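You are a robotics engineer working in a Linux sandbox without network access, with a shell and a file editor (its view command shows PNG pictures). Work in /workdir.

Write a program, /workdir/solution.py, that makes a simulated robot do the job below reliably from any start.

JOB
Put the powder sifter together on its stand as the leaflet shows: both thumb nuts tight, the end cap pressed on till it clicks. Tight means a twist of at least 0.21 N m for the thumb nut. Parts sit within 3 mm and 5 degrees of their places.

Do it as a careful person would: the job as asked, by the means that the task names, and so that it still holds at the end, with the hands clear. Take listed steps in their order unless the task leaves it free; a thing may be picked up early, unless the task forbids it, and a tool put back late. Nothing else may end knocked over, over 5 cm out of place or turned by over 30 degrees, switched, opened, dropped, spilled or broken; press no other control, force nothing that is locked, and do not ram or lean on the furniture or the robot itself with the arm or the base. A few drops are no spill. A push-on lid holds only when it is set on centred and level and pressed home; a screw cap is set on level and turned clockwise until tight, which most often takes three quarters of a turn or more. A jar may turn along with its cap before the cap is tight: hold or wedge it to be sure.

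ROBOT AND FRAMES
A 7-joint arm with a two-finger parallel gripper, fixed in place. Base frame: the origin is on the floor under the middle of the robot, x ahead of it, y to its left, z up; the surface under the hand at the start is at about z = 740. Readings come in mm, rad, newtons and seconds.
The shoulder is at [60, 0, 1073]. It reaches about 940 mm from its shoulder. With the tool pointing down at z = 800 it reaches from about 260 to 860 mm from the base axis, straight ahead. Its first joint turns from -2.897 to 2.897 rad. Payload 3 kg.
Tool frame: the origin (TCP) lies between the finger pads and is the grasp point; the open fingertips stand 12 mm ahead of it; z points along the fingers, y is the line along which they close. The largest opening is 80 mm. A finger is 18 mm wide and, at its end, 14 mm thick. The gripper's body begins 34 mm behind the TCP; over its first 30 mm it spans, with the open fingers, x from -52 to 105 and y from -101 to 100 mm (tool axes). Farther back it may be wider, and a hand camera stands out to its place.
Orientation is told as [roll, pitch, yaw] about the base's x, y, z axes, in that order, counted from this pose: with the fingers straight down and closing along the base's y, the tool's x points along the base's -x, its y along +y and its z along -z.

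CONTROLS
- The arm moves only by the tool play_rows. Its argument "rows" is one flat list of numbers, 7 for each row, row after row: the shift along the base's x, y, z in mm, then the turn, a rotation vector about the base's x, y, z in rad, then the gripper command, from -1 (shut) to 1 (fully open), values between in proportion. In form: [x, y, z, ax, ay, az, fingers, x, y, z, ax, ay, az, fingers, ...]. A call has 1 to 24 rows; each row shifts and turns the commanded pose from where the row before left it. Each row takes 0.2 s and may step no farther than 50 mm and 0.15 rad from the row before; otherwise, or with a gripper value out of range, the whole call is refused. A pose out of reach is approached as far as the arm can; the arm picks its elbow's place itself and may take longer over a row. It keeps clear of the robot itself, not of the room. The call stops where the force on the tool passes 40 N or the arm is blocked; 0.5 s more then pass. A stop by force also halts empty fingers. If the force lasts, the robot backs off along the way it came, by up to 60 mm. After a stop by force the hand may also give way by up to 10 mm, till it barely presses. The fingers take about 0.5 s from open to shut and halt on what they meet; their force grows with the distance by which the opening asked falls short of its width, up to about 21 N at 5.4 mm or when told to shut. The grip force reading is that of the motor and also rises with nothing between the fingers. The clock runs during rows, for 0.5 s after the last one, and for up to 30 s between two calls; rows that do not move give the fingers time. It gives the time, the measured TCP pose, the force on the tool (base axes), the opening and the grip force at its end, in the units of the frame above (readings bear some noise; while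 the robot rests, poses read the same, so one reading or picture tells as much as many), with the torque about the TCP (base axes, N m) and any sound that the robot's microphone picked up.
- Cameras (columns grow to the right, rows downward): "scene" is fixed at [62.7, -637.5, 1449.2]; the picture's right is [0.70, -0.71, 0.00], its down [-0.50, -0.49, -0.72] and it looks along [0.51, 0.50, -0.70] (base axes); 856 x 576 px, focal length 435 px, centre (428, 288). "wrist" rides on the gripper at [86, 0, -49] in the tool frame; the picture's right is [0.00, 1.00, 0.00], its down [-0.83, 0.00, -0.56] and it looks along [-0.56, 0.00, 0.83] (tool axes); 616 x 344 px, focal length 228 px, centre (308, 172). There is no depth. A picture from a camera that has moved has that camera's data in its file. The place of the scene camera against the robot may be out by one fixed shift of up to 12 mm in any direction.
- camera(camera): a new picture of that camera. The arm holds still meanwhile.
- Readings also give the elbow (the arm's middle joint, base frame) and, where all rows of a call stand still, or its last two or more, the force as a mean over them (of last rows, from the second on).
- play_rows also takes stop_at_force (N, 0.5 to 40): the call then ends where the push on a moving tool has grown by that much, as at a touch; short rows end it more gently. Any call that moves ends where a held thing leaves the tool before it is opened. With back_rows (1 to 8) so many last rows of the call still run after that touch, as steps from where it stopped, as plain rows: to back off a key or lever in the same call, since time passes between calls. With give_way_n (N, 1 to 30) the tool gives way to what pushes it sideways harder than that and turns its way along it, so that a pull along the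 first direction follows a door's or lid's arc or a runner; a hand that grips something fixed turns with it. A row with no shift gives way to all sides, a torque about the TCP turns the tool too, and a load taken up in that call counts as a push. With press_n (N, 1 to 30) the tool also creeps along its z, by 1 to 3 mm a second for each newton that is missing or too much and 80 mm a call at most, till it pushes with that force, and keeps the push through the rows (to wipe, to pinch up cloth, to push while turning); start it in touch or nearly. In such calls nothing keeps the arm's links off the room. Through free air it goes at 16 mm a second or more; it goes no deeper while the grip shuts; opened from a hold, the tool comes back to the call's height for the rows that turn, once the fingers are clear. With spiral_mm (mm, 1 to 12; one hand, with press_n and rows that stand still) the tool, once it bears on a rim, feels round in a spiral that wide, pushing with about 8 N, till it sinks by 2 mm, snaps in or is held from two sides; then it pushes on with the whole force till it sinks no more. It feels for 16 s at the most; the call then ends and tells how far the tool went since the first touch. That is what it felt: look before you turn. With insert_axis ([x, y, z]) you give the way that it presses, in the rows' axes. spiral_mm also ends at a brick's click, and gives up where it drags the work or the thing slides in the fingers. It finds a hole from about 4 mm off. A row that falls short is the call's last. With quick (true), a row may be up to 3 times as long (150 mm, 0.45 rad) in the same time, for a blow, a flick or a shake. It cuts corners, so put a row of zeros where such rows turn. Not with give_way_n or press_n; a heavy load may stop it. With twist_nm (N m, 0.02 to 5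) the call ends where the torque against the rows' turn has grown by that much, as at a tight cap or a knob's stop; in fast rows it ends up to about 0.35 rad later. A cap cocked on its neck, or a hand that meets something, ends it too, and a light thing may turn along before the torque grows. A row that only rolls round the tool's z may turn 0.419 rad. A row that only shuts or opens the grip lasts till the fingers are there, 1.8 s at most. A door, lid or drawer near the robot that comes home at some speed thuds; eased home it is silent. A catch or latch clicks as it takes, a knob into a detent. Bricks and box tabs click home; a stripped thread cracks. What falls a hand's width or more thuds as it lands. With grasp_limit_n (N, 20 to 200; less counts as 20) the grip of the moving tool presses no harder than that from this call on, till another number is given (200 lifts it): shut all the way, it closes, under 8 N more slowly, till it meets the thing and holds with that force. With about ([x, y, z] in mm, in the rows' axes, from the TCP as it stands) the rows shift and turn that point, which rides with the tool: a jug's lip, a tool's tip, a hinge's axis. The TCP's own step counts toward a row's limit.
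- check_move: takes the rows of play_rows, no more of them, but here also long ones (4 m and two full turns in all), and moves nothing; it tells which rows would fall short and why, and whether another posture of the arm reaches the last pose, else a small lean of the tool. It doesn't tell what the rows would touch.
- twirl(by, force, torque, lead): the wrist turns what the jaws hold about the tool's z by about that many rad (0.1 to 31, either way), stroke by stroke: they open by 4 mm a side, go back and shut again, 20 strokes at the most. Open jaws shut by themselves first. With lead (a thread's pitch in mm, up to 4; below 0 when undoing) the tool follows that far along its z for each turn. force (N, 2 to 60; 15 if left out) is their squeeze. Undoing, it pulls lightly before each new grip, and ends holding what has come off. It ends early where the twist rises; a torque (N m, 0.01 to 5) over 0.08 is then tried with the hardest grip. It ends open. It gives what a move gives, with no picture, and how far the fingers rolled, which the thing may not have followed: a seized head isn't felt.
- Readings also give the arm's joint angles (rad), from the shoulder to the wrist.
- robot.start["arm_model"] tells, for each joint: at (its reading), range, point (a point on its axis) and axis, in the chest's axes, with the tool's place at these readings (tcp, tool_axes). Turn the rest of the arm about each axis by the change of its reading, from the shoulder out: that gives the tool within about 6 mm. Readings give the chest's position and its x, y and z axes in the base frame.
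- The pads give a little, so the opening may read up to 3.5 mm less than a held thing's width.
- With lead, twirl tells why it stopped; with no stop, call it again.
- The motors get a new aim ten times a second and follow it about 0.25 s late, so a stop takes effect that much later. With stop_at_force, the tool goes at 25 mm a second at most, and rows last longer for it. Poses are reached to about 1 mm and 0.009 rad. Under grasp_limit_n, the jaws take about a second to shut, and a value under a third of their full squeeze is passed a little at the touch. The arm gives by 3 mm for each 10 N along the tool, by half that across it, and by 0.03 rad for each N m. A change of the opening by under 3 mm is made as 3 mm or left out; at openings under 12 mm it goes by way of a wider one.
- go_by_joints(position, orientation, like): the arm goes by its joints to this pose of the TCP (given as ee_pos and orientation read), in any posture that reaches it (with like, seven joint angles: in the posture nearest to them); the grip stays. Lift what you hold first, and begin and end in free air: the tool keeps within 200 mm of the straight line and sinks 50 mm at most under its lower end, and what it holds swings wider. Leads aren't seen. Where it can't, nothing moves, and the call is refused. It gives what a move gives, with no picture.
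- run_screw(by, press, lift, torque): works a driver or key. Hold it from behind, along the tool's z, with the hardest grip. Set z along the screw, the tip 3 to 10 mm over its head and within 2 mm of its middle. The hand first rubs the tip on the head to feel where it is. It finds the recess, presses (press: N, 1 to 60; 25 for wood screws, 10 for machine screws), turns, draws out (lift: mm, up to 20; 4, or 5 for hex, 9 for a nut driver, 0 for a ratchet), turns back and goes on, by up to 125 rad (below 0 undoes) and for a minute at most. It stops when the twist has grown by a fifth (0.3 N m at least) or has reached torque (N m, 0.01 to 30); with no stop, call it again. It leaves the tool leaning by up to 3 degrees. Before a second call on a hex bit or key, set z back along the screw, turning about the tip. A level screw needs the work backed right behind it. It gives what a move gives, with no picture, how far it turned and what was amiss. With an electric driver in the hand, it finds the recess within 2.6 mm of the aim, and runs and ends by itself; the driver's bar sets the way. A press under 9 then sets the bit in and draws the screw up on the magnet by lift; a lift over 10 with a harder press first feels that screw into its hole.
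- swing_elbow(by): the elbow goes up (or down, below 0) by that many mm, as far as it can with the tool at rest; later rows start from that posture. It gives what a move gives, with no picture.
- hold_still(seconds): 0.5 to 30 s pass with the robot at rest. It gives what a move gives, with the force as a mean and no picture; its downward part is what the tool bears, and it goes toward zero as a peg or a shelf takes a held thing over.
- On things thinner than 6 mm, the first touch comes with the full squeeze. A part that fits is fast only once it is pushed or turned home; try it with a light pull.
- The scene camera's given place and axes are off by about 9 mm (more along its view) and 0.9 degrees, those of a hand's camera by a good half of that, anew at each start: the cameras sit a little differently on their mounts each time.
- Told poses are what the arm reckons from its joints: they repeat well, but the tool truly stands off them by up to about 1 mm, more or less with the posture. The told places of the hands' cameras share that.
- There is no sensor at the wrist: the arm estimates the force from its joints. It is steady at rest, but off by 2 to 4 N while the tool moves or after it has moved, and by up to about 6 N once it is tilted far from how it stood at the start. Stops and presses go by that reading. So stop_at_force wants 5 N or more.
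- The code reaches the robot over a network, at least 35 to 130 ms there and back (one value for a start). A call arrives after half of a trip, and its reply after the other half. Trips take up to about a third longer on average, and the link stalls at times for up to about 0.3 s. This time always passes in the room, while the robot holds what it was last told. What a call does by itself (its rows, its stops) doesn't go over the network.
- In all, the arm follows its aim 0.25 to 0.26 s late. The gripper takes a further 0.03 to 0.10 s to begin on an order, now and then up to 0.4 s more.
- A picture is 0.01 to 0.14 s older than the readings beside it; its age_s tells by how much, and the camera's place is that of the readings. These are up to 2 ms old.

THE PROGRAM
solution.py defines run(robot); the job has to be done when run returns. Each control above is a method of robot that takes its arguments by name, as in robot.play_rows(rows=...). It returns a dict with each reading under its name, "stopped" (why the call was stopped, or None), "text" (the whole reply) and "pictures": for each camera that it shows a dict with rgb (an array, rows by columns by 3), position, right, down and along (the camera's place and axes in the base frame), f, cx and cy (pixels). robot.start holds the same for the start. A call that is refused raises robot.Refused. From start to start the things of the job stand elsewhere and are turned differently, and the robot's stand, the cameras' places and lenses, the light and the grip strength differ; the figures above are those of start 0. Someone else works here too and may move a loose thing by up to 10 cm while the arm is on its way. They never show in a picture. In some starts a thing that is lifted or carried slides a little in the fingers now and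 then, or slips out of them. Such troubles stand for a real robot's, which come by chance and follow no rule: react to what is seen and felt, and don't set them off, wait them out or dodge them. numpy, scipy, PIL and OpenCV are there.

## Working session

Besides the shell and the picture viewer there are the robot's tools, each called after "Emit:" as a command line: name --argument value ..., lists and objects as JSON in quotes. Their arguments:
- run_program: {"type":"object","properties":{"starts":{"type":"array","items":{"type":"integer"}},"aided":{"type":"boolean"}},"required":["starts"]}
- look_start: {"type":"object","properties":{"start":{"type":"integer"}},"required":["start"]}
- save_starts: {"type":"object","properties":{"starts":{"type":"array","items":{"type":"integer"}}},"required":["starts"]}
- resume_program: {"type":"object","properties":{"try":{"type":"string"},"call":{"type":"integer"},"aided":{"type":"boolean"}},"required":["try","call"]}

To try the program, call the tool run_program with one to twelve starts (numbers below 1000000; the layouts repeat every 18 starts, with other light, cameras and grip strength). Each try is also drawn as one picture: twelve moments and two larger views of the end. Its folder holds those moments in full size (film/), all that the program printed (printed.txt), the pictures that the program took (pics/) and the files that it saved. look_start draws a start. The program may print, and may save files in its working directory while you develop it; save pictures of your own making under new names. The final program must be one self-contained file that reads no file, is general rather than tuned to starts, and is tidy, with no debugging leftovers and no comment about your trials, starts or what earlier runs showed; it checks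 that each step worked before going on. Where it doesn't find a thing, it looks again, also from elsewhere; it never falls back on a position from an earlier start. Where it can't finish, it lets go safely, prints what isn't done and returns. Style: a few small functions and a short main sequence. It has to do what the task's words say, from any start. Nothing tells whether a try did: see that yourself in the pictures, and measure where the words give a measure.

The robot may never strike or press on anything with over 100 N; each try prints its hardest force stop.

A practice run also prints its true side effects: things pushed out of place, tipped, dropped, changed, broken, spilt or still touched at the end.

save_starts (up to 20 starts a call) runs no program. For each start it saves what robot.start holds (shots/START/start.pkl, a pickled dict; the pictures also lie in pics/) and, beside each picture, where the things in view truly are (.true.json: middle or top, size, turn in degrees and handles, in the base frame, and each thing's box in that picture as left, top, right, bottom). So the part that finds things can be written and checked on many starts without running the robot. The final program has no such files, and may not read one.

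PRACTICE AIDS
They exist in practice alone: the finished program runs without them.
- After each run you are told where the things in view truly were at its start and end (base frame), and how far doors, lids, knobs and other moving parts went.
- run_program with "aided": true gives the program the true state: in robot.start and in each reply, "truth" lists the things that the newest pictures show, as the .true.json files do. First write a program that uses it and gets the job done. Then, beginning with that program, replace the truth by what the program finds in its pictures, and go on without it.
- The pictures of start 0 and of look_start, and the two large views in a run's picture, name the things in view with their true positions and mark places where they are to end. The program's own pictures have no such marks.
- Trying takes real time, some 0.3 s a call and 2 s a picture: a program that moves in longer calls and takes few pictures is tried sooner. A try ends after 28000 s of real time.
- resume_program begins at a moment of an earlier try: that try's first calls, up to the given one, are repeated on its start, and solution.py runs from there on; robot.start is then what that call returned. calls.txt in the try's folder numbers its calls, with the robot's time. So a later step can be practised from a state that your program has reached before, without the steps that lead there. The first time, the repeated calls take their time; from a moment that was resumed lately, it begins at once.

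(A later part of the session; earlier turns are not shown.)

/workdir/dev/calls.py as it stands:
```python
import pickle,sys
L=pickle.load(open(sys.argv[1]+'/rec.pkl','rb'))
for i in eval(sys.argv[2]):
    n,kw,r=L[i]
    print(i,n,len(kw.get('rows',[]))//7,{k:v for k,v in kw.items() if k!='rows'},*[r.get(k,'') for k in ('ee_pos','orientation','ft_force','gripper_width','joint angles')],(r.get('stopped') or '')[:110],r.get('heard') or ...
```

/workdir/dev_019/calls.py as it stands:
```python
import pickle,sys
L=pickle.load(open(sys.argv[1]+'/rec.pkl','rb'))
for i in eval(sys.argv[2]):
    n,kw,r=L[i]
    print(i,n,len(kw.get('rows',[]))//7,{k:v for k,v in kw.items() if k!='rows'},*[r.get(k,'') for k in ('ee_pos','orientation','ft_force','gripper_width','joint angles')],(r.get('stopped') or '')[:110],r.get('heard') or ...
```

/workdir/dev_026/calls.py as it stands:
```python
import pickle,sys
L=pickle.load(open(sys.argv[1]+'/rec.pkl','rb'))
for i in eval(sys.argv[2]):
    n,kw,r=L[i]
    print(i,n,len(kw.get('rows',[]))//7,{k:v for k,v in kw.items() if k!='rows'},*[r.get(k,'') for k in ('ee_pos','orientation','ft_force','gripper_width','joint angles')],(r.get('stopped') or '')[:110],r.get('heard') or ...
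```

```bash
cd /workdir; python3 dev/calls.py runs/032_start155 "range(278,336)" | cut -c1-220; ls runs/032_start155/pics | tail -22
```

```text
278 camera 0 {'camera': 'wrist'}       
279 play_rows 22 {} [253.2, 496.8, 969.2] [0.003, 0.0, 2.36] [-2.0, 0.1, 2.3] 16.6 [0.016, 0.246, 1.204, 2.231, -0.304, 0.848, -0.942]  
280 swing_elbow 0 {'by': 300} [253.5, 496.1, 969.2] [0.005, 0.0, 2.358] [-2.6, 0.1, 2.2] 16.6 [0.195, 0.166, 1.016, 2.238, -0.188, 0.829, -1.025]  
281 camera 0 {'camera': 'wrist'}       
282 play_rows 1 {} [254.6, 496.2, 956.4] [0.005, 0.0, 2.358] [-2.0, -0.4, 2.6] 16.6 [0.213, 0.202, 0.995, 2.244, -0.232, 0.805, -0.997]  
283 play_rows 1 {} [256.0, 495.9, 957.5] [0.005, 0.0, 2.35] [-1.5, -0.4, 1.9] 16.6 [0.211, 0.199, 0.995, 2.243, -0.229, 0.806, -0.993]  
284 play_rows 1 {} [254.6, 495.8, 956.4] [0.005, -0.01, 2.349] [-2.0, -1.2, 1.5] 16.6 [0.206, 0.197, 0.998, 2.25, -0.218, 0.796, -1.0]  
285 play_rows 1 {} [255.3, 496.0, 957.0] [0.0, 0.0, 2.36] [-2.1, 0.1, 1.7] 16.6 [0.211, 0.197, 0.995, 2.248, -0.232, 0.799, -0.998]  
286 play_rows 13 {'stop_at_force': 6} [255.5, 496.3, 946.6] [0.0, 0.0, 2.36] [-1.4, -0.3, 2.6] 16.6 [0.229, 0.225, 0.976, 2.251, -0.267, 0.78, -0.974] stopped in row 13: the force on the tool changed by as much as was as
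287 camera 0 {'camera': 'wrist'}       
288 play_rows 3 {} [255.5, 495.9, 954.5] [0.0, 0.0, 2.358] [-1.5, -0.3, 1.1] 16.6 [0.216, 0.204, 0.99, 2.248, -0.239, 0.794, -0.993]  
289 camera 0 {'camera': 'wrist'}       
290 play_rows 1 {} [255.5, 497.0, 971.5] [0.009, 0.028, 2.353] [-1.8, -0.8, 0.9] 16.6 [0.216, 0.173, 1.0, 2.217, -0.222, 0.862, -0.995]  
291 play_rows 14 {'stop_at_force': 6} [255.8, 497.4, 953.2] [0.009, 0.026, 2.353] [-0.4, -1.7, 0.3] 16.6 [0.243, 0.222, 0.972, 2.227, -0.279, 0.826, -0.955]  
292 camera 0 {'camera': 'wrist'}       
293 play_rows 3 {} [255.9, 497.3, 960.8] [0.007, 0.026, 2.353] [-0.3, -0.5, -1.3] 16.6 [0.232, 0.202, 0.983, 2.224, -0.255, 0.84, -0.97]  
294 camera 0 {'camera': 'wrist'}       
295 play_rows 1 {} [254.7, 497.4, 972.0] [0.008, 0.028, 2.353] [-0.5, -0.6, -0.6] 16.6 [0.218, 0.171, 1.0, 2.217, -0.218, 0.862, -0.995]  
296 play_rows 1 {} [256.3, 498.8, 971.1] [0.009, 0.026, 2.353] [-0.5, -0.4, 0.7] 16.6 [0.223, 0.183, 0.993, 2.21, -0.229, 0.862, -0.99]  
297 play_rows 1 {} [255.3, 497.7, 972.2] [-0.006, 0.028, 2.353] [0.3, 0.5, 0.6] 16.6 [0.22, 0.166, 0.998, 2.224, -0.223, 0.848, -0.99]  
298 play_rows 1 {} [255.5, 497.7, 971.4] [0.009, 0.028, 2.353] [-0.2, 0.4, -0.1] 16.6 [0.22, 0.176, 0.997, 2.215, -0.223, 0.862, -0.993]  
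299 play_rows 14 {'stop_at_force': 6} [255.7, 497.8, 952.8] [0.009, 0.026, 2.353] [-0.7, 0.7, 1.6] 16.6 [0.246, 0.223, 0.969, 2.227, -0.281, 0.826, -0.953]  
300 camera 0 {'camera': 'wrist'}       
301 play_rows 3 {} [256.2, 497.6, 961.2] [0.007, 0.026, 2.353] [-0.7, 0.1, 1.4] 16.6 [0.234, 0.202, 0.981, 2.222, -0.255, 0.841, -0.972]  
302 camera 0 {'camera': 'wrist'}       
303 play_rows 1 {} [254.8, 496.2, 971.1] [0.009, 0.026, 2.353] [-1.0, -2.0, -0.1] 16.6 [0.218, 0.168, 0.998, 2.222, -0.215, 0.859, -0.998]  
304 play_rows 1 {} [255.9, 496.0, 972.3] [0.009, 0.026, 2.353] [-0.8, -2.2, 0.6] 16.6 [0.216, 0.166, 0.998, 2.22, -0.213, 0.86, -1.002]  
305 play_rows 1 {} [255.0, 495.5, 971.7] [0.002, 0.028, 2.353] [-1.9, -1.7, 1.2] 16.6 [0.215, 0.161, 1.0, 2.229, -0.211, 0.85, -1.0]  
306 play_rows 14 {'stop_at_force': 6} [255.4, 495.4, 953.1] [0.002, 0.028, 2.353] [-0.8, -2.0, 1.6] 16.6 [0.241, 0.209, 0.972, 2.239, -0.272, 0.813, -0.958]  
307 camera 0 {'camera': 'wrist'}       
308 play_rows 3 {} [255.8, 495.1, 961.1] [0.002, 0.028, 2.353] [-0.7, -2.3, 1.0] 16.6 [0.23, 0.188, 0.983, 2.236, -0.246, 0.829, -0.977]  
309 camera 0 {'camera': 'wrist'}       
310 play_rows 1 {} [253.3, 494.2, 971.7] [-0.05, 0.018, 2.351] [1.3, -0.3, 2.5] 16.6 [0.202, 0.115, 1.009, 2.276, -0.194, 0.773, -1.007]  
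311 play_rows 1 {} [253.3, 495.3, 971.9] [-0.047, 0.013, 2.36] [1.5, -0.3, 1.9] 16.6 [0.202, 0.122, 1.009, 2.272, -0.192, 0.775, -1.018]  
312 play_rows 1 {} [254.2, 495.0, 971.6] [-0.049, 0.014, 2.349] [1.3, -0.1, 1.8] 16.6 [0.204, 0.122, 1.007, 2.272, -0.195, 0.775, -1.007]  
313 play_rows 1 {} [253.1, 494.2, 971.5] [-0.048, 0.016, 2.358] [0.3, -0.7, 0.9] 16.6 [0.202, 0.115, 1.009, 2.278, -0.188, 0.773, -1.018]  
314 play_rows 1 {} [254.2, 495.1, 971.5] [-0.049, 0.014, 2.351] [0.1, -1.4, 0.6] 16.6 [0.204, 0.122, 1.007, 2.272, -0.195, 0.775, -1.007]  
315 play_rows 14 {'stop_at_force': 6} [253.7, 495.0, 953.0] [-0.049, 0.016, 2.351] [-0.6, -1.2, 2.2] 16.6 [0.23, 0.175, 0.979, 2.285, -0.265, 0.738, -0.956]  
316 camera 0 {'camera': 'wrist'}       
317 play_rows 3 {} [253.8, 494.8, 960.9] [-0.049, 0.016, 2.351] [-1.7, -0.7, 1.1] 16.6 [0.22, 0.15, 0.991, 2.279, -0.236, 0.752, -0.977]  
318 camera 0 {'camera': 'wrist'}       
319 play_rows 1 {} [255.2, 494.7, 970.4] [-0.082, 0.049, 2.358] [-2.0, -1.2, 1.4] 16.6 [0.223, 0.113, 0.993, 2.285, -0.253, 0.757, -0.967]  
320 play_rows 14 {'stop_at_force': 6} [254.6, 494.9, 952.5] [-0.082, 0.047, 2.358] [-2.1, -0.1, 1.5] 16.6 [0.25, 0.166, 0.965, 2.293, -0.325, 0.724, -0.915]  
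321 camera 0 {'camera': 'wrist'}       
322 play_rows 3 {} [255.0, 495.6, 960.4] [-0.082, 0.049, 2.358] [-2.0, -0.6, 0.9] 16.6 [0.239, 0.147, 0.977, 2.286, -0.297, 0.74, -0.935]  
323 camera 0 {'camera': 'wrist'}       
324 play_rows 1 {} [252.2, 495.9, 970.3] [-0.082, 0.049, 2.349] [-0.9, -0.1, 0.8] 16.6 [0.23, 0.113, 0.991, 2.283, -0.255, 0.759, -0.953]  
325 play_rows 1 {} [252.4, 497.1, 971.5] [-0.077, 0.042, 2.349] [-0.5, 0.0, 1.3] 16.6 [0.229, 0.117, 0.993, 2.278, -0.244, 0.763, -0.962]  
326 play_rows 13 {'stop_at_force': 6} [252.9, 497.1, 953.2] [-0.077, 0.042, 2.349] [-0.7, 0.1, 1.5] 16.6 [0.253, 0.169, 0.965, 2.286, -0.318, 0.73, -0.909]  
327 camera 0 {'camera': 'wrist'}       
328 play_rows 3 {} [252.9, 497.0, 953.1] [-0.084, 0.037, 2.349] [-0.4, 0.3, 1.6] 26.6 [0.25, 0.166, 0.967, 2.293, -0.312, 0.716, -0.911]  
329 play_rows 3 {} [253.0, 497.0, 977.7] [-0.084, 0.037, 2.349] [0.0, -0.7, 2.1] 26.6 [0.22, 0.094, 1.0, 2.279, -0.213, 0.761, -0.984]  
330 play_rows 3 {} [253.0, 496.9, 977.5] [-0.084, 0.037, 2.349] [-0.1, -0.8, 2.0] 0.0 [0.222, 0.094, 0.998, 2.279, -0.215, 0.763, -0.984]  
331 play_rows 1 {} [255.4, 495.7, 965.7] [0.0, 0.002, 2.352] [-0.9, -0.3, 1.7] 0.0 [0.216, 0.168, 0.991, 2.243, -0.195, 0.817, -1.019]  
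332 play_rows 10 {'stop_at_force': 6} [255.0, 495.9, 958.9] [0.0, 0.002, 2.352] [0.1, -0.4, 3.4] 0.0 [0.227, 0.187, 0.979, 2.246, -0.22, 0.803, -1.0] stopped in row 7: the force on the tool changed by as much as was aske
333 play_rows 4 {'press_n': 14} [254.9, 496.3, 958.8] [-0.002, 0.002, 2.352] [-1.1, -3.6, 12.7] 0.0 [0.229, 0.19, 0.977, 2.244, -0.223, 0.803, -0.997]  
334 play_rows 2 {} [255.1, 495.6, 962.6] [-0.002, 0.002, 2.352] [0.1, -0.9, 1.3] 0.0 [0.222, 0.176, 0.984, 2.244, -0.206, 0.808, -1.011]  
335 play_rows 3 {} [255.1, 495.7, 962.5] [0.0, 0.002, 2.352] [0.2, -0.7, 1.2] 60.1 [0.222, 0.176, 0.984, 2.244, -0.206, 0.81, -1.011]  
335_wrist.json
335_wrist.png
341_wrist.json
341_wrist.png
343_wrist.json
343_wrist.png
348_wrist.json
348_wrist.png
350_wrist.json
350_wrist.png
357_wrist.json
357_wrist.png
359_wrist.json
359_wrist.png
363_wrist.json
363_wrist.png
365_wrist.json
365_wrist.png
369_wrist.json
369_wrist.png
379_wrist.json
379_wrist.png
```

```bash
cd /workdir; cat dev/p3_hand.py; cat dev/load.py; cat dev/rec.py
```

```text
# ---------------------------------------------------------------- the hand
# The hand's frame sits at the TCP with z up the fingers, y along their closing line and the camera behind, at -x.

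SHOULDER = np.array([60.0, 0.0, 1073.0])
PINCH = np.array([0.0, 0.0, -6.5])  # the point about which a flat part tips between the pads
CAMERA_AT = np.array([-86.0, 0.0, 49.0])
CAMERA_DIP = np.radians(56)
ELBOW_PLAY = 0.3  # how far the wrist may be swivelled round the tool, as the arm picks its elbow's place itself


class Trouble(Exception):
    """Something did not work out."""


def bearing(at):
    return np.arctan2(at[1] - SHOULDER[1], at[0] - SHOULDER[0])


def twist_of(T):
    """The hand's yaw, counted from straight out, within the turn that the last joint can make."""
    return wrap(yaw_of(T) - bearing(T[:3, 3]) - np.pi / 4) + np.pi / 4


def stretch_of(T):
    """Distance from the shoulder to the wrist; the arm is straight at 719."""
    out = T[:3, 3] + 207 * T[:3, 2] - SHOULDER
    along = out @ T[:3, 2]
    return np.hypot(along, np.sqrt(out @ out - along ** 2) - 88)


def arm_at(T):
    """With the elbow up: the wrist's place, its hinge, the way from it to the elbow, and how far the hinge is swivelled."""
    up, top = T[:3, 2], T[:3, 3] + 207 * T[:3, 2]
    out, left, _ = level(yaw=bearing(top))[:3, :3].T
    reach, stretch = top - 88 * out - SHOULDER, np.clip(stretch_of(T), 225, 715)
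    rise = min(np.arccos((stretch ** 2 + 47600) / (786 * stretch)) + 0.21 - np.arctan2(reach[2], reach @ out), 1.4)
    forearm = np.sin(rise) * UP - np.cos(rise) * out
    hinge = np.cross(forearm, up) / norm(np.cross(forearm, up))
    return top + 88 * np.cross(up, hinge), hinge, forearm, np.arctan2(hinge @ np.cross(forearm, left), hinge @ left)


def roll_of(T):
    """The hand's turn against the wrist's hinge."""
    hinge = arm_at(T)[1]
    return twist_of(T) + wrap(np.arctan2(hinge @ T[:3, 0], hinge @ T[:3, 1]) - twist_of(T))


def reachable(T):
    return all(-1.92 < t < 3.48 for t in (twist_of(T), roll_of(T))) and abs(arm_at(T)[3]) < 1.15 and 225 < stretch_of(T) < 708


def within_reach(T):
    """The pose, drawn towards or away from the robot if it is too far or too near."""
    out = np.r_[np.cos(bearing(T[:3, 3])), np.sin(bearing(T[:3, 3])), 0]
    for _ in range(100):
        if 230 < stretch_of(T) < 705:
            break
        T = pose(out * 3 * np.sign(500 - stretch_of(T))) @ T
    return T


def raised(T, by):
    return pose(by * UP) @ T


def gaps(T, width, points):
    """How far the points and the table stay from the hand's fingertips, fingers, body, camera and neck, and from the wrist."""
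    local = carry(inv(T), points)
    local[:, 1] = np.abs(local[:, 1])
    boxes = [((-10, width / 2, -12), (10, width / 2 + 15, 8)), ((-11, width / 2, 8), (11, width / 2 + 27, 34)),
             ((-26, -1, 34), (26, 102, 100)), ((-108, -1, 34), (53, 21, 100)), ((-48, -1, 100), (48, 100, 260))]
    found = []
    for (low, high), spare in zip(boxes, (8, 2, 2, 2, 2)):
        out = np.maximum(low - local, local - high)
        lowest = T[2, 3] - abs(T[2, 1]) * high[1] + np.minimum(T[2, :3] * low, T[2, :3] * high)[::2].sum()
        found.append((norm(np.maximum(out, 0), axis=1) + np.minimum(out.max(1), 0)).min(initial=lowest - TABLE_Z + spare))
    wrist, hinge, forearm, _ = arm_at(T)
    near = points[norm(points - wrist, axis=1) < 230]
    offset = np.vstack([carry(T @ level(yaw=swivel) @ inv(T), near) for swivel in (-ELBOW_PLAY, 0, ELBOW_PLAY)]) - wrist
    for way, first, last in ((hinge, -10, 85), (forearm, 0, 200)):
        offset -= np.outer(np.clip(offset @ way, first, last), way)
    return np.r_[found, norm(offset, axis=1).min(initial=155) - 56]


def awkwardness(T, width, points):
    """A cost for holding the hand at T: it grows near the points and near the ends of the arm's range."""
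    if not reachable(T):
        return np.inf
    short = np.maximum((7, 10, 16, 16, 16, 12) - gaps(T, width, points), 0)
    return (short ** 2).sum() + 3 * (twist_of(T) - 0.5) ** 2 + max(stretch_of(T) - 690, 0)


def looking_at(target, yaw, distance, dip=CAMERA_DIP):
    """The hand pose from which the camera looks at target, dip below the horizon."""
    T = level(yaw=yaw) @ pose(turn=(0, dip - CAMERA_DIP, 0))
    sight = np.array([np.cos(dip) * np.cos(yaw), np.cos(dip) * np.sin(yaw), -np.sin(dip)])
    return pose(target - distance * sight - T[:3, :3] @ CAMERA_AT) @ T


def underside(width):
    """Points on the underside of the fingers, the body and the camera."""
    return np.vstack([grid((-10, 10), (-width / 2 - 15, 0, width / 2 + 15), [-12]), grid([0], (-width / 2 - 27, width / 2 + 27), [8]),
                      grid((-26, 26), span(102, 17), [34]), grid(np.arange(-108, 54, 16), (-21, 21), [34]),
                      grid((-48, 48), span(100, 20), [100])])


def finger_shape(width):
    shape = Shape()
    for side in (-1, 1):
        for thick, half, z0, z1 in ((16, 10.5, -13.5, 12), (30, 12, 8, 40)):
            y0, y1 = sorted((side * (width / 2 - 0.5), side * (width / 2 + thick)))
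            shape.box((-half, y0, z0), (half, y1, z1), edges=False)
    return shape


class Hand:
    """Moves the gripper and takes pictures with its camera."""

    def __init__(self, robot):
        self.robot, self.reply = robot, robot.start
        self.fingers, self.sounds = 1.0, ""
        self.mount = inv(self.pose) @ View(robot.start["pictures"]["wrist"]).camera

    @property
    def pose(self):
        return pose(self.reply["ee_pos"], Rotation.from_euler("xyz", self.reply["orientation"]).as_rotvec())

    @property
    def width(self):
        return self.reply["gripper_width"]

    def call(self, name, **options):
        self.reply = getattr(self.robot, name)(**options)
        self.sounds += str(self.reply.get("heard", ""))
        return self.reply

    def play(self, steps, **options):
        """Plays rows of (shift, turn); returns why they were stopped, if they were."""
        for first in range(0, len(steps), 24):
            rows = [float(v) for step in steps[first:first + 24] for v in (*step, self.fingers)]
            if self.call("play_rows", rows=rows, **options)["stopped"]:
                return self.reply["stopped"]
        return None

    def line(self, goals, stride):
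        """Poses, a row apart, along straight lines through the goals; the wrist turns the way it can go."""
        def numbers(T):
            return np.r_[T[:3, 3], turn_of(level(yaw=-yaw_of(T)) @ T), twist_of(T)]

        way = [self.pose]
        for goal in goals:
            a, b = numbers(way[-1]), numbers(goal)
            swing = wrap(yaw_of(goal) - yaw_of(way[-1]) - (b[6] - a[6])) + b[6] - a[6]
            count = int(max(norm(b[:3] - a[:3]) / stride, (abs(swing) + norm(b[3:6] - a[3:6])) / 0.135)) + 1
            yaw = yaw_of(way[-1])
            for share in np.arange(1, count + 1) / count:
                c = a + share * (b - a)
                way.append(level(*c[:3], yaw + share * swing) @ pose(turn=c[3:6]))
        return way

    def move(self, *goals, stride=45.0, **options):
        way = self.line(goals, stride)
        return self.play([np.r_[b[:3, 3] - a[:3, 3], turn_of(b @ inv(a))] for a, b in zip(way, way[1:])], **options)

    def settle(self, goal, tries=5):
        """Moves to goal, and again while that may bring the hand closer."""
        for attempt in range(tries):
            self.move(goal, stride=20)
            if (norm((self.pose - goal)[:2, 3]) < 0.42 + 0.08 * attempt
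                    and norm(turn_of(inv(goal) @ self.pose)) < 0.007 + 0.001 * attempt):
                return
        if norm((self.pose - goal)[:3, 3]) > 4 or norm(turn_of(inv(goal) @ self.pose)) > 0.06:
            raise Trouble("the arm does not get where it should")

    def slide(self, distances, **options):
        """Straight up (or down, below 0) in steps of these lengths."""
        return self.play([np.r_[0, 0, distance, 0, 0, 0] for distance in distances], **options)

    def raise_elbow(self):
        """Brings the arm back into the upright plane through its shoulder, where arm_at() takes it to be."""
        aside = (self.reply["elbow"] - SHOULDER) @ level(yaw=bearing(arm_at(self.pose)[0]))[:3, 1]
        if abs(aside) > 35:
            self.call("swing_elbow", by=300)
            note("  elbow", aside, (self.reply["elbow"] - SHOULDER) @ level(yaw=bearing(arm_at(self.pose)[0]))[:3, 1], self.reply["joint angles"], wrap(self.reply["joint angles"][6] + roll_of(self.pose)), self.reply["stopped"])

    def unwind(self):
        """Goes high up and there, by the joints, into the arm's plain posture."""
        yaw = bearing(self.pose[:3, 3])
        self.move(within_reach(raised(self.pose, max(1050 - self.pose[2, 3], 0))), pose(SHOULDER) @ level(yaw=yaw) @ level(450, 0, 30))
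        self.call("go_by_joints", position=self.reply["ee_pos"], orientation=self.reply["orientation"], like=[yaw, -0.25, 0, 2.25, 0, 1.15, 0])
        note("  unwound", self.reply["joint angles"], self.reply["stopped"])

    def open(self, width):
        self.fingers = float(np.clip(width / 40 - 1, -1, 1))
        self.slide([0, 0, 0])

    def look(self, screens=()):
        view = View(self.robot.camera(camera="wrist")["pictures"]["wrist"])
        view.hand, view.camera = self.pose, self.pose @ self.mount
        view.screens = [(finger_shape(self.width), view.hand), *screens]
        return view
import sys,pickle,json,glob,time; sys.path.insert(0,'/workdir/dev')
exec(''.join(open(f).read() for f in sorted(glob.glob('/workdir/dev/p[0-9]_*.py'))))
from draw import overlay,mont
np.set_printoptions(linewidth=200,suppress=True)
def views(run):
    L=pickle.load(open(run+'/rec.pkl','rb')); V=[]; last=L[0][2]
    for i,(n,kw,r) in enumerate(L):
        if 'ee_pos' in r: last=r
        if n=='camera' and kw['camera']=='wrist':
            v=View(r['pictures']['wrist']); v.hand=pose(last['ee_pos'],Rotation.from_euler('xyz',last['orientation']).as_rotvec()); v.width=last['gripper_width']
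            v.told=v.camera; v.screens=[(finger_shape(v.width),v.hand)]; v.call=i; v.truth=r.get('truth'); V.append(v)
    return L,V
KINDS={k.name:k for k in (CUP,CRADLE,HOPPER,DISC,PADDLE,BAR,NUT,CRANK,CAP)}
def note(*a):
    def f(v):
        if isinstance(v, (float, np.floating)): return f'{v:.2f}'
        if isinstance(v, (np.ndarray, list)): return '[' + ' '.join(f'{x:.1f}' if isinstance(v, np.ndarray) else f'{x:g}' for x in v) + ']'
        return str(v)
    print(*map(f,a))
def hand_of(r): return pose(r['ee_pos'],Rotation.from_euler('xyz',r['orientation']).as_rotvec())
class Lazy:
    def __init__(s,L,mount): s.L,s.mount=L,mount
    def __iter__(s): return (i for i,(n,kw,r) in enumerate(s.L) if n=='camera')
    def __getitem__(s,i):
        last=next(r for n,kw,r in s.L[i::-1] if 'ee_pos' in r); r=s.L[i][2]
        v=View(r['pictures']['wrist']); v.hand=hand_of(last); v.width=last['gripper_width']; v.camera=v.hand@s.mount
        v.screens=[(finger_shape(v.width),v.hand)]; v.call=i; v.truth=r.get('truth'); return v
def calibrated(run):
    import re
    L=pickle.load(open(run+'/rec.pkl','rb'))
    line=[l for l in open(run+'/log.txt') if ' mount ' in l][-1]
    g=[np.array(x.split(),float) for x in re.findall(r'\[(.*?)\]',line)]
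    yaw=float(line.split(']')[-1].split()[0])
    mount=inv(hand_of(L[0][2]))@View(L[0][2]['pictures']['wrist']).camera@pose(g[0],g[1]*1e-3)
    return L,Lazy(L,mount),level(*g[2],np.radians(yaw))
def fitdims(make,p0,sp,views,poses,psp,iters=(2,1.5,1,1,1,1,1)):
    p=np.array(p0,float); sp=np.array(sp,float); poses=[T.copy() for T in poses]; X=np.zeros((len(views),6))
    for reach in iters:
        n=len(p)+6*len(views); H=np.eye(n); g=np.r_[(p0-p)/sp,(-X/np.array(psp)).ravel()]; sh=[]
        S=make(p); Sn=[make(p+d) for d in np.diag(sp*1e-3)]
        for i,v in enumerate(views):
            T=poses[i]@pose(X[i,:3],X[i,3:]); loc=inv(v.camera)@T; eye=inv(loc)[:3,3]
            allp,_=S.outline(eye); pts,nr=v.edges(S,T)
            idx=[np.argmin(norm(allp-q,axis=1)) for q in pts]
            uv=v.pixels(carry(loc,pts)); o,s=v.match(uv,nr,reach); w=2*s/(1+(o/(.6*reach))**2)**2
            J=np.zeros((n,len(pts)))
            for k,s2 in enumerate(Sn):
                q=s2.outline(eye)[0]
                if len(q)==len(allp): J[k]=((v.pixels(carry(loc,q[idx]))-uv)*nr).sum(1)*1e3
            for k in range(6):
                x=X[i].copy(); x[k]+=psp[i][k]*1e-3
                J[len(p)+6*i+k]=((v.pixels(carry(inv(v.camera)@poses[i]@pose(x[:3],x[3:]),pts))-uv)*nr).sum(1)*1e3
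            H+=(J*w)@J.T; g+=J@(w*o); sh.append(np.mean((abs(o)<.8)&(s>.25)))
        d=np.linalg.solve(H,g); p+=sp*d[:len(p)]; X+=np.array(psp)*d[len(p):].reshape(-1,6)
    print(p.round(2),(sp*np.sqrt(np.diag(inv(H)))[:len(p)]).round(2),np.round(sh,2))
    return p,[T@pose(x[:3],x[3:]) for T,x in zip(poses,X)]


# ---- dev recorder
import pickle as _pk, traceback as _tb, builtins as _b
REPLAY = None
_out = open('log.txt', 'w')
def print(*a): _b.print(*a, file=_out, flush=True)
_recs = []
def note(*a):
    def f(v):
        if isinstance(v, (float, np.floating)): return f'{v:.2f}'
        if isinstance(v, (np.ndarray, list)): return '[' + ' '.join(f'{x:.1f}' if isinstance(v, np.ndarray) else f'{x:g}' for x in v) + ']'
        return str(v)
    print(f'{len(_recs[0].log) - 1:3d}' if _recs else '', *map(f, a))
import signal as _sig
def _bark(*a): raise RuntimeError('watchdog')
def _dog(t=240):
    try: _sig.signal(_sig.SIGVTALRM, _bark); _sig.setitimer(_sig.ITIMER_VIRTUAL, t)
    except Exception as e: print('no watchdog', e) if len(_recs[0].log) < 3 else None
class _Rec:
    def __init__(s, robot):
        s._r = robot; s.Refused = robot.Refused
        s.old = _pk.load(open('/workdir/runs/' + REPLAY[0] + '/rec.pkl', 'rb'))[:REPLAY[1] + 1] if REPLAY else []
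        s.start = s.old[0][2] if REPLAY else robot.start; s.log = [('start', {}, s.start)]
    def __getattr__(s, name):
        def f(**kw):
            if len(s.log) < len(s.old):
                assert s.old[len(s.log)][0] == name, (len(s.log), name)
                r = s.old[len(s.log)][2]
            else: r = getattr(s._r, name)(**kw)
            s.log.append((name, kw, r)); _dog()
            if len(s.log) > 1500: raise RuntimeError('too many calls')
            return r
        return f
_check_load = check_load
def check_load(bench):
    view = _check_load(bench); r = _recs[0].log[-1][2]; part = bench.load.part
    c = carry(view.hand @ bench.load.held, [(21 if part is CRANK else 0, 0, part.height / 2)])[0]
    ts = [t for t in r.get('truth') or [] if t['name'] == part.name]
    if ts:
        t = min(ts, key=lambda t: norm(t['centre'] - c)); note("    true-est (hand)", view.hand[:3, :3].T @ (t['centre'] - c), 'tilt', t.get('tilt'), 'est', np.degrees(lean_of(view.hand @ bench.load.held)))
    return view
_run = run
def run(robot):
    rec = _Rec(robot); _recs.append(rec)
    try: _run(rec)
    except Exception: print(_tb.format_exc())
    finally: _dog(0); _pk.dump(rec.log, open('rec.pkl', 'wb'))
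Hand.force = property(lambda self: np.array(self.reply["ft_force"]))
```

```bash
cd /workdir; cat dev/draw.py; cat dev/p1_vision.py
```

```text
import sys; sys.path.insert(0,'dev')
from p1_vision import *
from mont import mont
def overlay(view,items,size=460,half=None,centre=None):
    U=[];G=[]
    for shape,T in items:
        p,n=view.edges(shape,T); uv=view.pixels(carry(inv(view.camera)@T,p)); o,s=view.match(uv,n,1); U.append(uv); G.append((abs(o)<.8)&(s>.25))
    U=np.vstack(U);G=np.concatenate(G)
    if len(U)==0: U=np.array([[0,0],[616,344.]]);G=[0,0]
    c=(U.min(0)+U.max(0))/2 if centre is None else np.array(centre); h=half or max((U.max(0)-U.min(0)).max()/2+8,25); k=size/2/h
    M=np.array([[-k,0,size/2+k*(c[0]-.5)-.5],[0,-k,size/2+k*(c[1]-.5)-.5]])
    im=cv2.warpAffine(view.rgb,M,(size,size),flags=cv2.INTER_CUBIC)
    im=np.clip((im/255.)**.8*265,0,255).astype(np.uint8)
    for u,g in zip(U,G):
        q=size/2-k*(u-c)-.5
        cv2.circle(im,tuple((q*16).astype(int).tolist()),16,(0,255,255) if g else (255,0,255),-1,cv2.LINE_AA,4)
    return im
"""Assembles the powder sifter on its stand.

Every part has a small edge model. The models are fitted to the hand camera's pictures to calibrate
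that camera, to find a part on the table, to see how it sits in the fingers and to check its seat.
Lengths are in mm, angles in rad; a pose is a 4 x 4 matrix.
"""
from contextlib import suppress
from itertools import product
from types import SimpleNamespace

import cv2
import numpy as np
from scipy.ndimage import maximum_filter1d
from scipy.optimize import least_squares
from scipy.spatial import cKDTree
from scipy.spatial.transform import Rotation

# ---------------------------------------------------------------- poses

UP = np.array([0.0, 0.0, 1.0])
inv = np.linalg.inv
norm = np.linalg.norm


def pose(at=(0, 0, 0), turn=(0, 0, 0)):
    T = np.eye(4)
    T[:3, :3] = Rotation.from_rotvec(np.array(turn, float)).as_matrix()
    T[:3, 3] = at
    return T


def level(x=0.0, y=0.0, z=0.0, yaw=0.0):
    return pose((x, y, z), (0, 0, yaw))


def carry(T, points):
    return np.asarray(points, float) @ T[:3, :3].T + T[:3, 3]


def turn_of(T):
    return Rotation.from_matrix(T[:3, :3]).as_rotvec()


def yaw_of(T):
    return np.arctan2(T[1, 0], T[0, 0])


def lean_of(T):
    return np.arccos(np.clip(T[2, 2], -1, 1))


def wrap(angle, period=2 * np.pi):
    return (angle + period / 2) % period - period / 2


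# ---------------------------------------------------------------- edge models

class Shape:
    """The edges that can be seen on a thing, and the surfaces that may hide them."""

    def __init__(self, spacing=2.0):
        self.spacing = spacing
        self.points, self.tangents = np.zeros((0, 3)), np.zeros((0, 3))
        self.cones, self.flanks, self.boxes = [], [], []

    def count(self, length):
        return max(2, int(round(length / self.spacing)))

    def add(self, points, tangents):
        self.points = np.vstack([self.points, points])
        self.tangents = np.vstack([self.tangents, np.broadcast_to(tangents, points.shape)])
        return self

    def segment(self, a, b):
        a, b = np.array(a, float), np.array(b, float)
        n = self.count(norm(b - a))
        return a + np.outer((np.arange(n) + 0.5) / n, b - a), np.tile((b - a) / norm(b - a), (n, 1))

    def line(self, *corners):
        for a, b in zip(corners, corners[1:]):
            self.add(*self.segment(a, b))
        return self

    def ring(self, r, z, x=0.0, arc=(0, 2 * np.pi)):
        n = max(12, self.count(r * (arc[1] - arc[0])))
        a = arc[0] + (arc[1] - arc[0]) * (np.arange(n) + 0.5) / n
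        return self.add(np.c_[x + r * np.cos(a), r * np.sin(a), np.full(n, z)], np.c_[-np.sin(a), np.cos(a), 0 * a])

    def lathe(self, profile, rings=(), flanks=(), x=0.0):
        """A turned solid; rings and flanks number the corners and the sides of its profile that show."""
        sides = [(x, *a, *b) for a, b in zip(profile, profile[1:])]
        self.cones += sides
        self.flanks += [sides[i] for i in flanks]
        for i in rings:
            self.ring(*profile[i], x)
        return self

    def box(self, low, high, edges=True):
        self.boxes.append((np.array(low, float), np.array(high, float)))
        (x0, y0, z0), (x1, y1, z1) = low, high
        corners = [(x0, y0), (x1, y0), (x1, y1), (x0, y1)] if edges else []
        for a, b in zip(corners, corners[1:] + corners[:1]):
            self.line((*b, z0), (*a, z0), (*a, z1), (*b, z1))
        return self

    def outline(self, eye):
        """Points and tangents of all edges as seen from eye, hidden ones included."""
        found = [(self.points, self.tangents)]
        for x, r0, z0, r1, z1 in self.flanks:
            cos = (r0 + (r1 - r0) / (z1 - z0) * (eye[2] - z0)) / max(np.hypot(eye[0] - x, eye[1]), 1e-6)
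            for side in (-1, 1) if abs(cos) < 0.97 else ():
                a = np.arctan2(eye[1], eye[0] - x) + side * np.arccos(cos)
                ends = [(x + r * np.cos(a), r * np.sin(a), z) for r, z in ((r0 + 0.01, z0), (r1 + 0.01, z1))]
                found.append(self.segment(*ends))
        return np.vstack([f[0] for f in found]), np.vstack([f[1] for f in found])

    def cloud(self):
        """Points on the edges and all round the flanks."""
        eyes = [(500 * np.cos(a), 500 * np.sin(a), 0) for a in np.arange(6) * np.pi / 6]
        points = np.vstack([self.outline(eye)[0] for eye in eyes])
        return points[np.unique(np.round(points / 4), axis=0, return_index=True)[1]]

    def hides(self, points, eye):
        """Which points this shape hides from eye."""
        far = norm(eye - points, axis=1)
        d = (eye - points) / far[:, None] + 1e-9
        hidden = np.zeros(len(points), bool)
        for low, high in self.boxes:
            t0, t1 = (low + 0.05 - points) / d, (high - 0.05 - points) / d
            leave = np.minimum(np.maximum(t0, t1).min(1), far)
            hidden |= (np.minimum(t0, t1).max(1) < leave) & (leave > 0.3)
        for x, r0, z0, r1, z1 in self.cones:
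            p = points - (x, 0, z0)
            if z0 == z1:
                t = -p[:, 2] / d[:, 2]
                r = norm(p[:, :2] + t[:, None] * d[:, :2], axis=1)
                hidden |= (t > 0.3) & (t < far) & (r > min(r0, r1)) & (r < max(r0, r1))
                continue
            k = (r1 - r0) / (z1 - z0)
            r = r0 + k * p[:, 2]
            a = (d[:, :2] ** 2).sum(1) - (k * d[:, 2]) ** 2
            b = (p[:, :2] * d[:, :2]).sum(1) - r * k * d[:, 2]
            square = b * b - a * ((p[:, :2] ** 2).sum(1) - r * r)
            for sign in (-1, 1):
                t = (-b + sign * np.sqrt(np.abs(square))) / a
                along = (p[:, 2] + t * d[:, 2]) / (z1 - z0)
                hidden |= (square > 0) & (t > 0.3) & (t < far) & (along > 0) & (along < 1)
        return hidden


# ---------------------------------------------------------------- pictures and model fitting

# Colours as ranges of log(red / green), log(blue / green) and log(brightness), each less the table's own.
COLOURS = {
    "table": ((-0.05, -0.07, -0.8), (0.03, 0.06, 0.6)),
    "red": ((0.6, -0.2, -1.2), (1.8, 0.3, 0.5)),
    "blue": ((-0.6, 0.45, -1.2), (-0.1, 1.1, 0.5)),
    "yellow": ((0.28, -1.6, -0.3), (0.55, -0.6, 0.8)),
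    "wood": ((0.32, -0.35, -0.6), (0.52, -0.08, 0.6)),
    "brass": ((0.24, -0.7, -0.8), (0.5, -0.15, 0.7)),
    "beige": ((0.18, -0.08, -1.2), (0.3, 0.07, 0.7)),
    "grey": ((0.1, 0.14, -1.8), (0.2, 0.28, 0.9)),
    "black": ((0.04, 0.12, -3.0), (0.22, 0.4, -0.15)),
}


def sample(image, uv):
    """The image at the pixel places uv (..., 2), interpolated."""
    flat = (uv.reshape(-1, 2) - 0.5).astype(np.float32)
    grid = np.resize(flat, (len(flat) // 1000 + 1, 1000, 2)) if len(flat) else np.zeros((1, 1, 2), np.float32)
    values = cv2.remap(image, grid, None, cv2.INTER_LINEAR)
    return values.reshape(-1, *image.shape[2:])[:len(flat)].reshape(uv.shape[:-1] + image.shape[2:])


class View:
    """A picture, the camera's pose, and the things (shape, pose) that may stand in the way."""

    def __init__(self, picture):
        self.rgb = np.asarray(picture["rgb"])
        self.f, self.centre = picture["f"], np.array([picture["cx"], picture["cy"]])
        axes = Rotation.from_matrix(np.c_[picture["right"], picture["down"], picture["along"]])
        self.camera, self.screens = pose(picture["position"], axes.as_rotvec()), []
        gain = 125 / max(np.percentile(self.rgb, 60), 20)
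        self.smooth = cv2.GaussianBlur(self.rgb.astype(np.float32) * np.float32(gain), (0, 0), 0.6)
        gx, gy = (cv2.Sobel(self.smooth, -1, *d, scale=1 / 8) for d in ((1, 0), (0, 1)))
        xx, yy, xy = (gx * gx).sum(2), (gy * gy).sum(2), (gx * gy).sum(2)
        self.grain = np.dstack([xx - yy, 2 * xy]) / (xx + yy + 40)[..., None]
        logs = np.log(cv2.GaussianBlur(self.rgb.astype(np.float32), (0, 0), 0.6) + 6)
        tint = np.dstack([logs[..., 0] - logs[..., 1], logs[..., 2] - logs[..., 1], logs.mean(2)])
        green = (tint[..., 0] < -0.07) & (tint[..., 1] < -0.1) & (tint[..., 0] > -0.4)
        self.tint = tint - np.median(tint[green] if green.any() else tint.reshape(-1, 3), axis=0)

    def colour(self, name):
        """How well each pixel has that colour, from 0 to 1."""
        low, high = np.array(COLOURS[name], np.float32)
        off = np.maximum(np.maximum(low - self.tint, self.tint - high), 0) / np.array([0.04, 0.05, 0.15], np.float32)
        return np.exp(-0.5 * (off ** 2).sum(2))

    def pixels(self, points):
        """Pixel places of points given in the camera's own frame."""
        return self.centre + self.f * points[..., :2] / np.maximum(points[..., 2:], 1.0)

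    def inside(self, uv, margin=3):
        return np.all((uv > margin) & (uv < np.array(self.rgb.shape[1::-1]) - margin), axis=-1)

    def clear(self, points, own=None):
        """Which points (base frame) are in the picture and not behind a screen other than their own shape."""
        seen = self.inside(self.pixels(carry(inv(self.camera), points)))
        for shape, T in self.screens:
            if shape is not own:
                seen[seen] = ~shape.hides(carry(inv(T), points[seen]), carry(inv(T), self.camera[:3, 3]))
        return seen

    def edges(self, shape, T):
        """The edge points of a shape at pose T that should show, with their normals in the picture."""
        local = inv(self.camera) @ T
        eye = inv(local)[:3, 3]
        points, tangents = shape.outline(eye)
        along = self.pixels(carry(local, points + 0.1 * tangents)) - self.pixels(carry(local, points))
        length = norm(along, axis=1)
        keep = self.clear(carry(T, points), shape) & ~shape.hides(points, eye)
        keep &= length > 0.025 * self.f / norm(points - eye, axis=1)
        return points[keep], along[keep][:, ::-1] * (1, -1) / length[keep, None]

    def match(self, uv, normals, reach):
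        """Offset (px) along each normal to the likeliest edge of the picture, and that edge's strength (0 to 1)."""
        steps = np.arange(-np.ceil(reach * 3) - 3, np.ceil(reach * 3) + 3.5) / 2
        line = uv[:, None] + steps[:, None] * normals[:, None]
        aside = (normals[:, ::-1] * (1, -1))[:, None]
        profile = sum(sample(self.smooth, line + k * aside) for k in (-1, 0, 1)) / 3
        slope = norm(profile[:, 2:] - profile[:, :-2], axis=2)
        before, peak, after = slope[:, :-2], slope[:, 1:-1], slope[:, 2:]
        offset = steps[2:-2] + 0.25 * (before - after) / np.minimum(before - 2 * peak + after, -1e-6)
        strength = ((peak >= before) & (peak > after)) * peak ** 2 / (peak ** 2 + 50)
        best = np.arange(len(uv)), np.argmax(strength * np.exp(-0.5 * (steps[2:-2] / reach) ** 2), axis=1)
        return np.where(strength[best] > 0, offset[best], 9.0), strength[best]


def refine(scene, x, spread, reaches=(3, 2, 1.5, 1, 1, 1), prior=None):
    """Fits the numbers x, known to within spread, so that the edges of scene(x) fall on the pictures' edges.

    scene(x) lists (view, shape, pose). Returns x and the share of the edges that was found.
    """
    x, spread = np.array(x, float), np.array(spread, float)
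    prior = x.copy() if prior is None else prior
    for reach in reaches:
        items = scene(x)
        nudged = [scene(x + step) for step in np.diag(spread * 1e-3)]
        hessian, pull, found = np.eye(len(x)), (prior - x) / spread, [np.zeros(0)]
        for i, (view, shape, T) in enumerate(items):
            points, normals = view.edges(shape, T)
            uv = view.pixels(carry(inv(view.camera) @ T, points))
            offset, strength = view.match(uv, normals, reach)
            moved = [view.pixels(carry(inv(view.camera) @ other[i][2], points)) - uv for other in nudged]
            slopes = (np.array(moved) * normals).sum(2) * 1e3
            weight = 2 * strength / (1 + (offset / (0.6 * reach)) ** 2) ** 2
            hessian += (slopes * weight) @ slopes.T
            pull += slopes @ (weight * offset)
            found.append((np.abs(offset) < 0.8) & (strength > 0.25))
        x += spread * np.linalg.solve(hessian, pull)
    found = np.concatenate(found)
    return x, found.sum() / max(len(found), 30)


def likeness(views, shape, poses, blur):
    """How well the shape's edges run along the pictures' edges, for each of many like poses."""
    total, count = np.zeros(len(poses)), np.zeros(len(poses))
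    for view in views:
        points, normals = view.edges(shape, poses[len(poses) // 2])
        thin = slice(None, None, len(points) // 150 + 1)
        points, normals = points[thin], normals[thin]
        local = inv(view.camera) @ poses
        uv = view.pixels(points @ local[:, :3, :3].transpose(0, 2, 1) + local[:, None, :3, 3])
        wanted = np.c_[normals[:, 0] ** 2 - normals[:, 1] ** 2, 2 * normals[:, 0] * normals[:, 1]]
        total += (sample(cv2.GaussianBlur(view.grain, (0, 0), blur), uv) * wanted).sum((1, 2))
        count += np.maximum(view.inside(uv, 0).sum(1), 0.7 * len(points))
    return total / np.maximum(count, 30)
```

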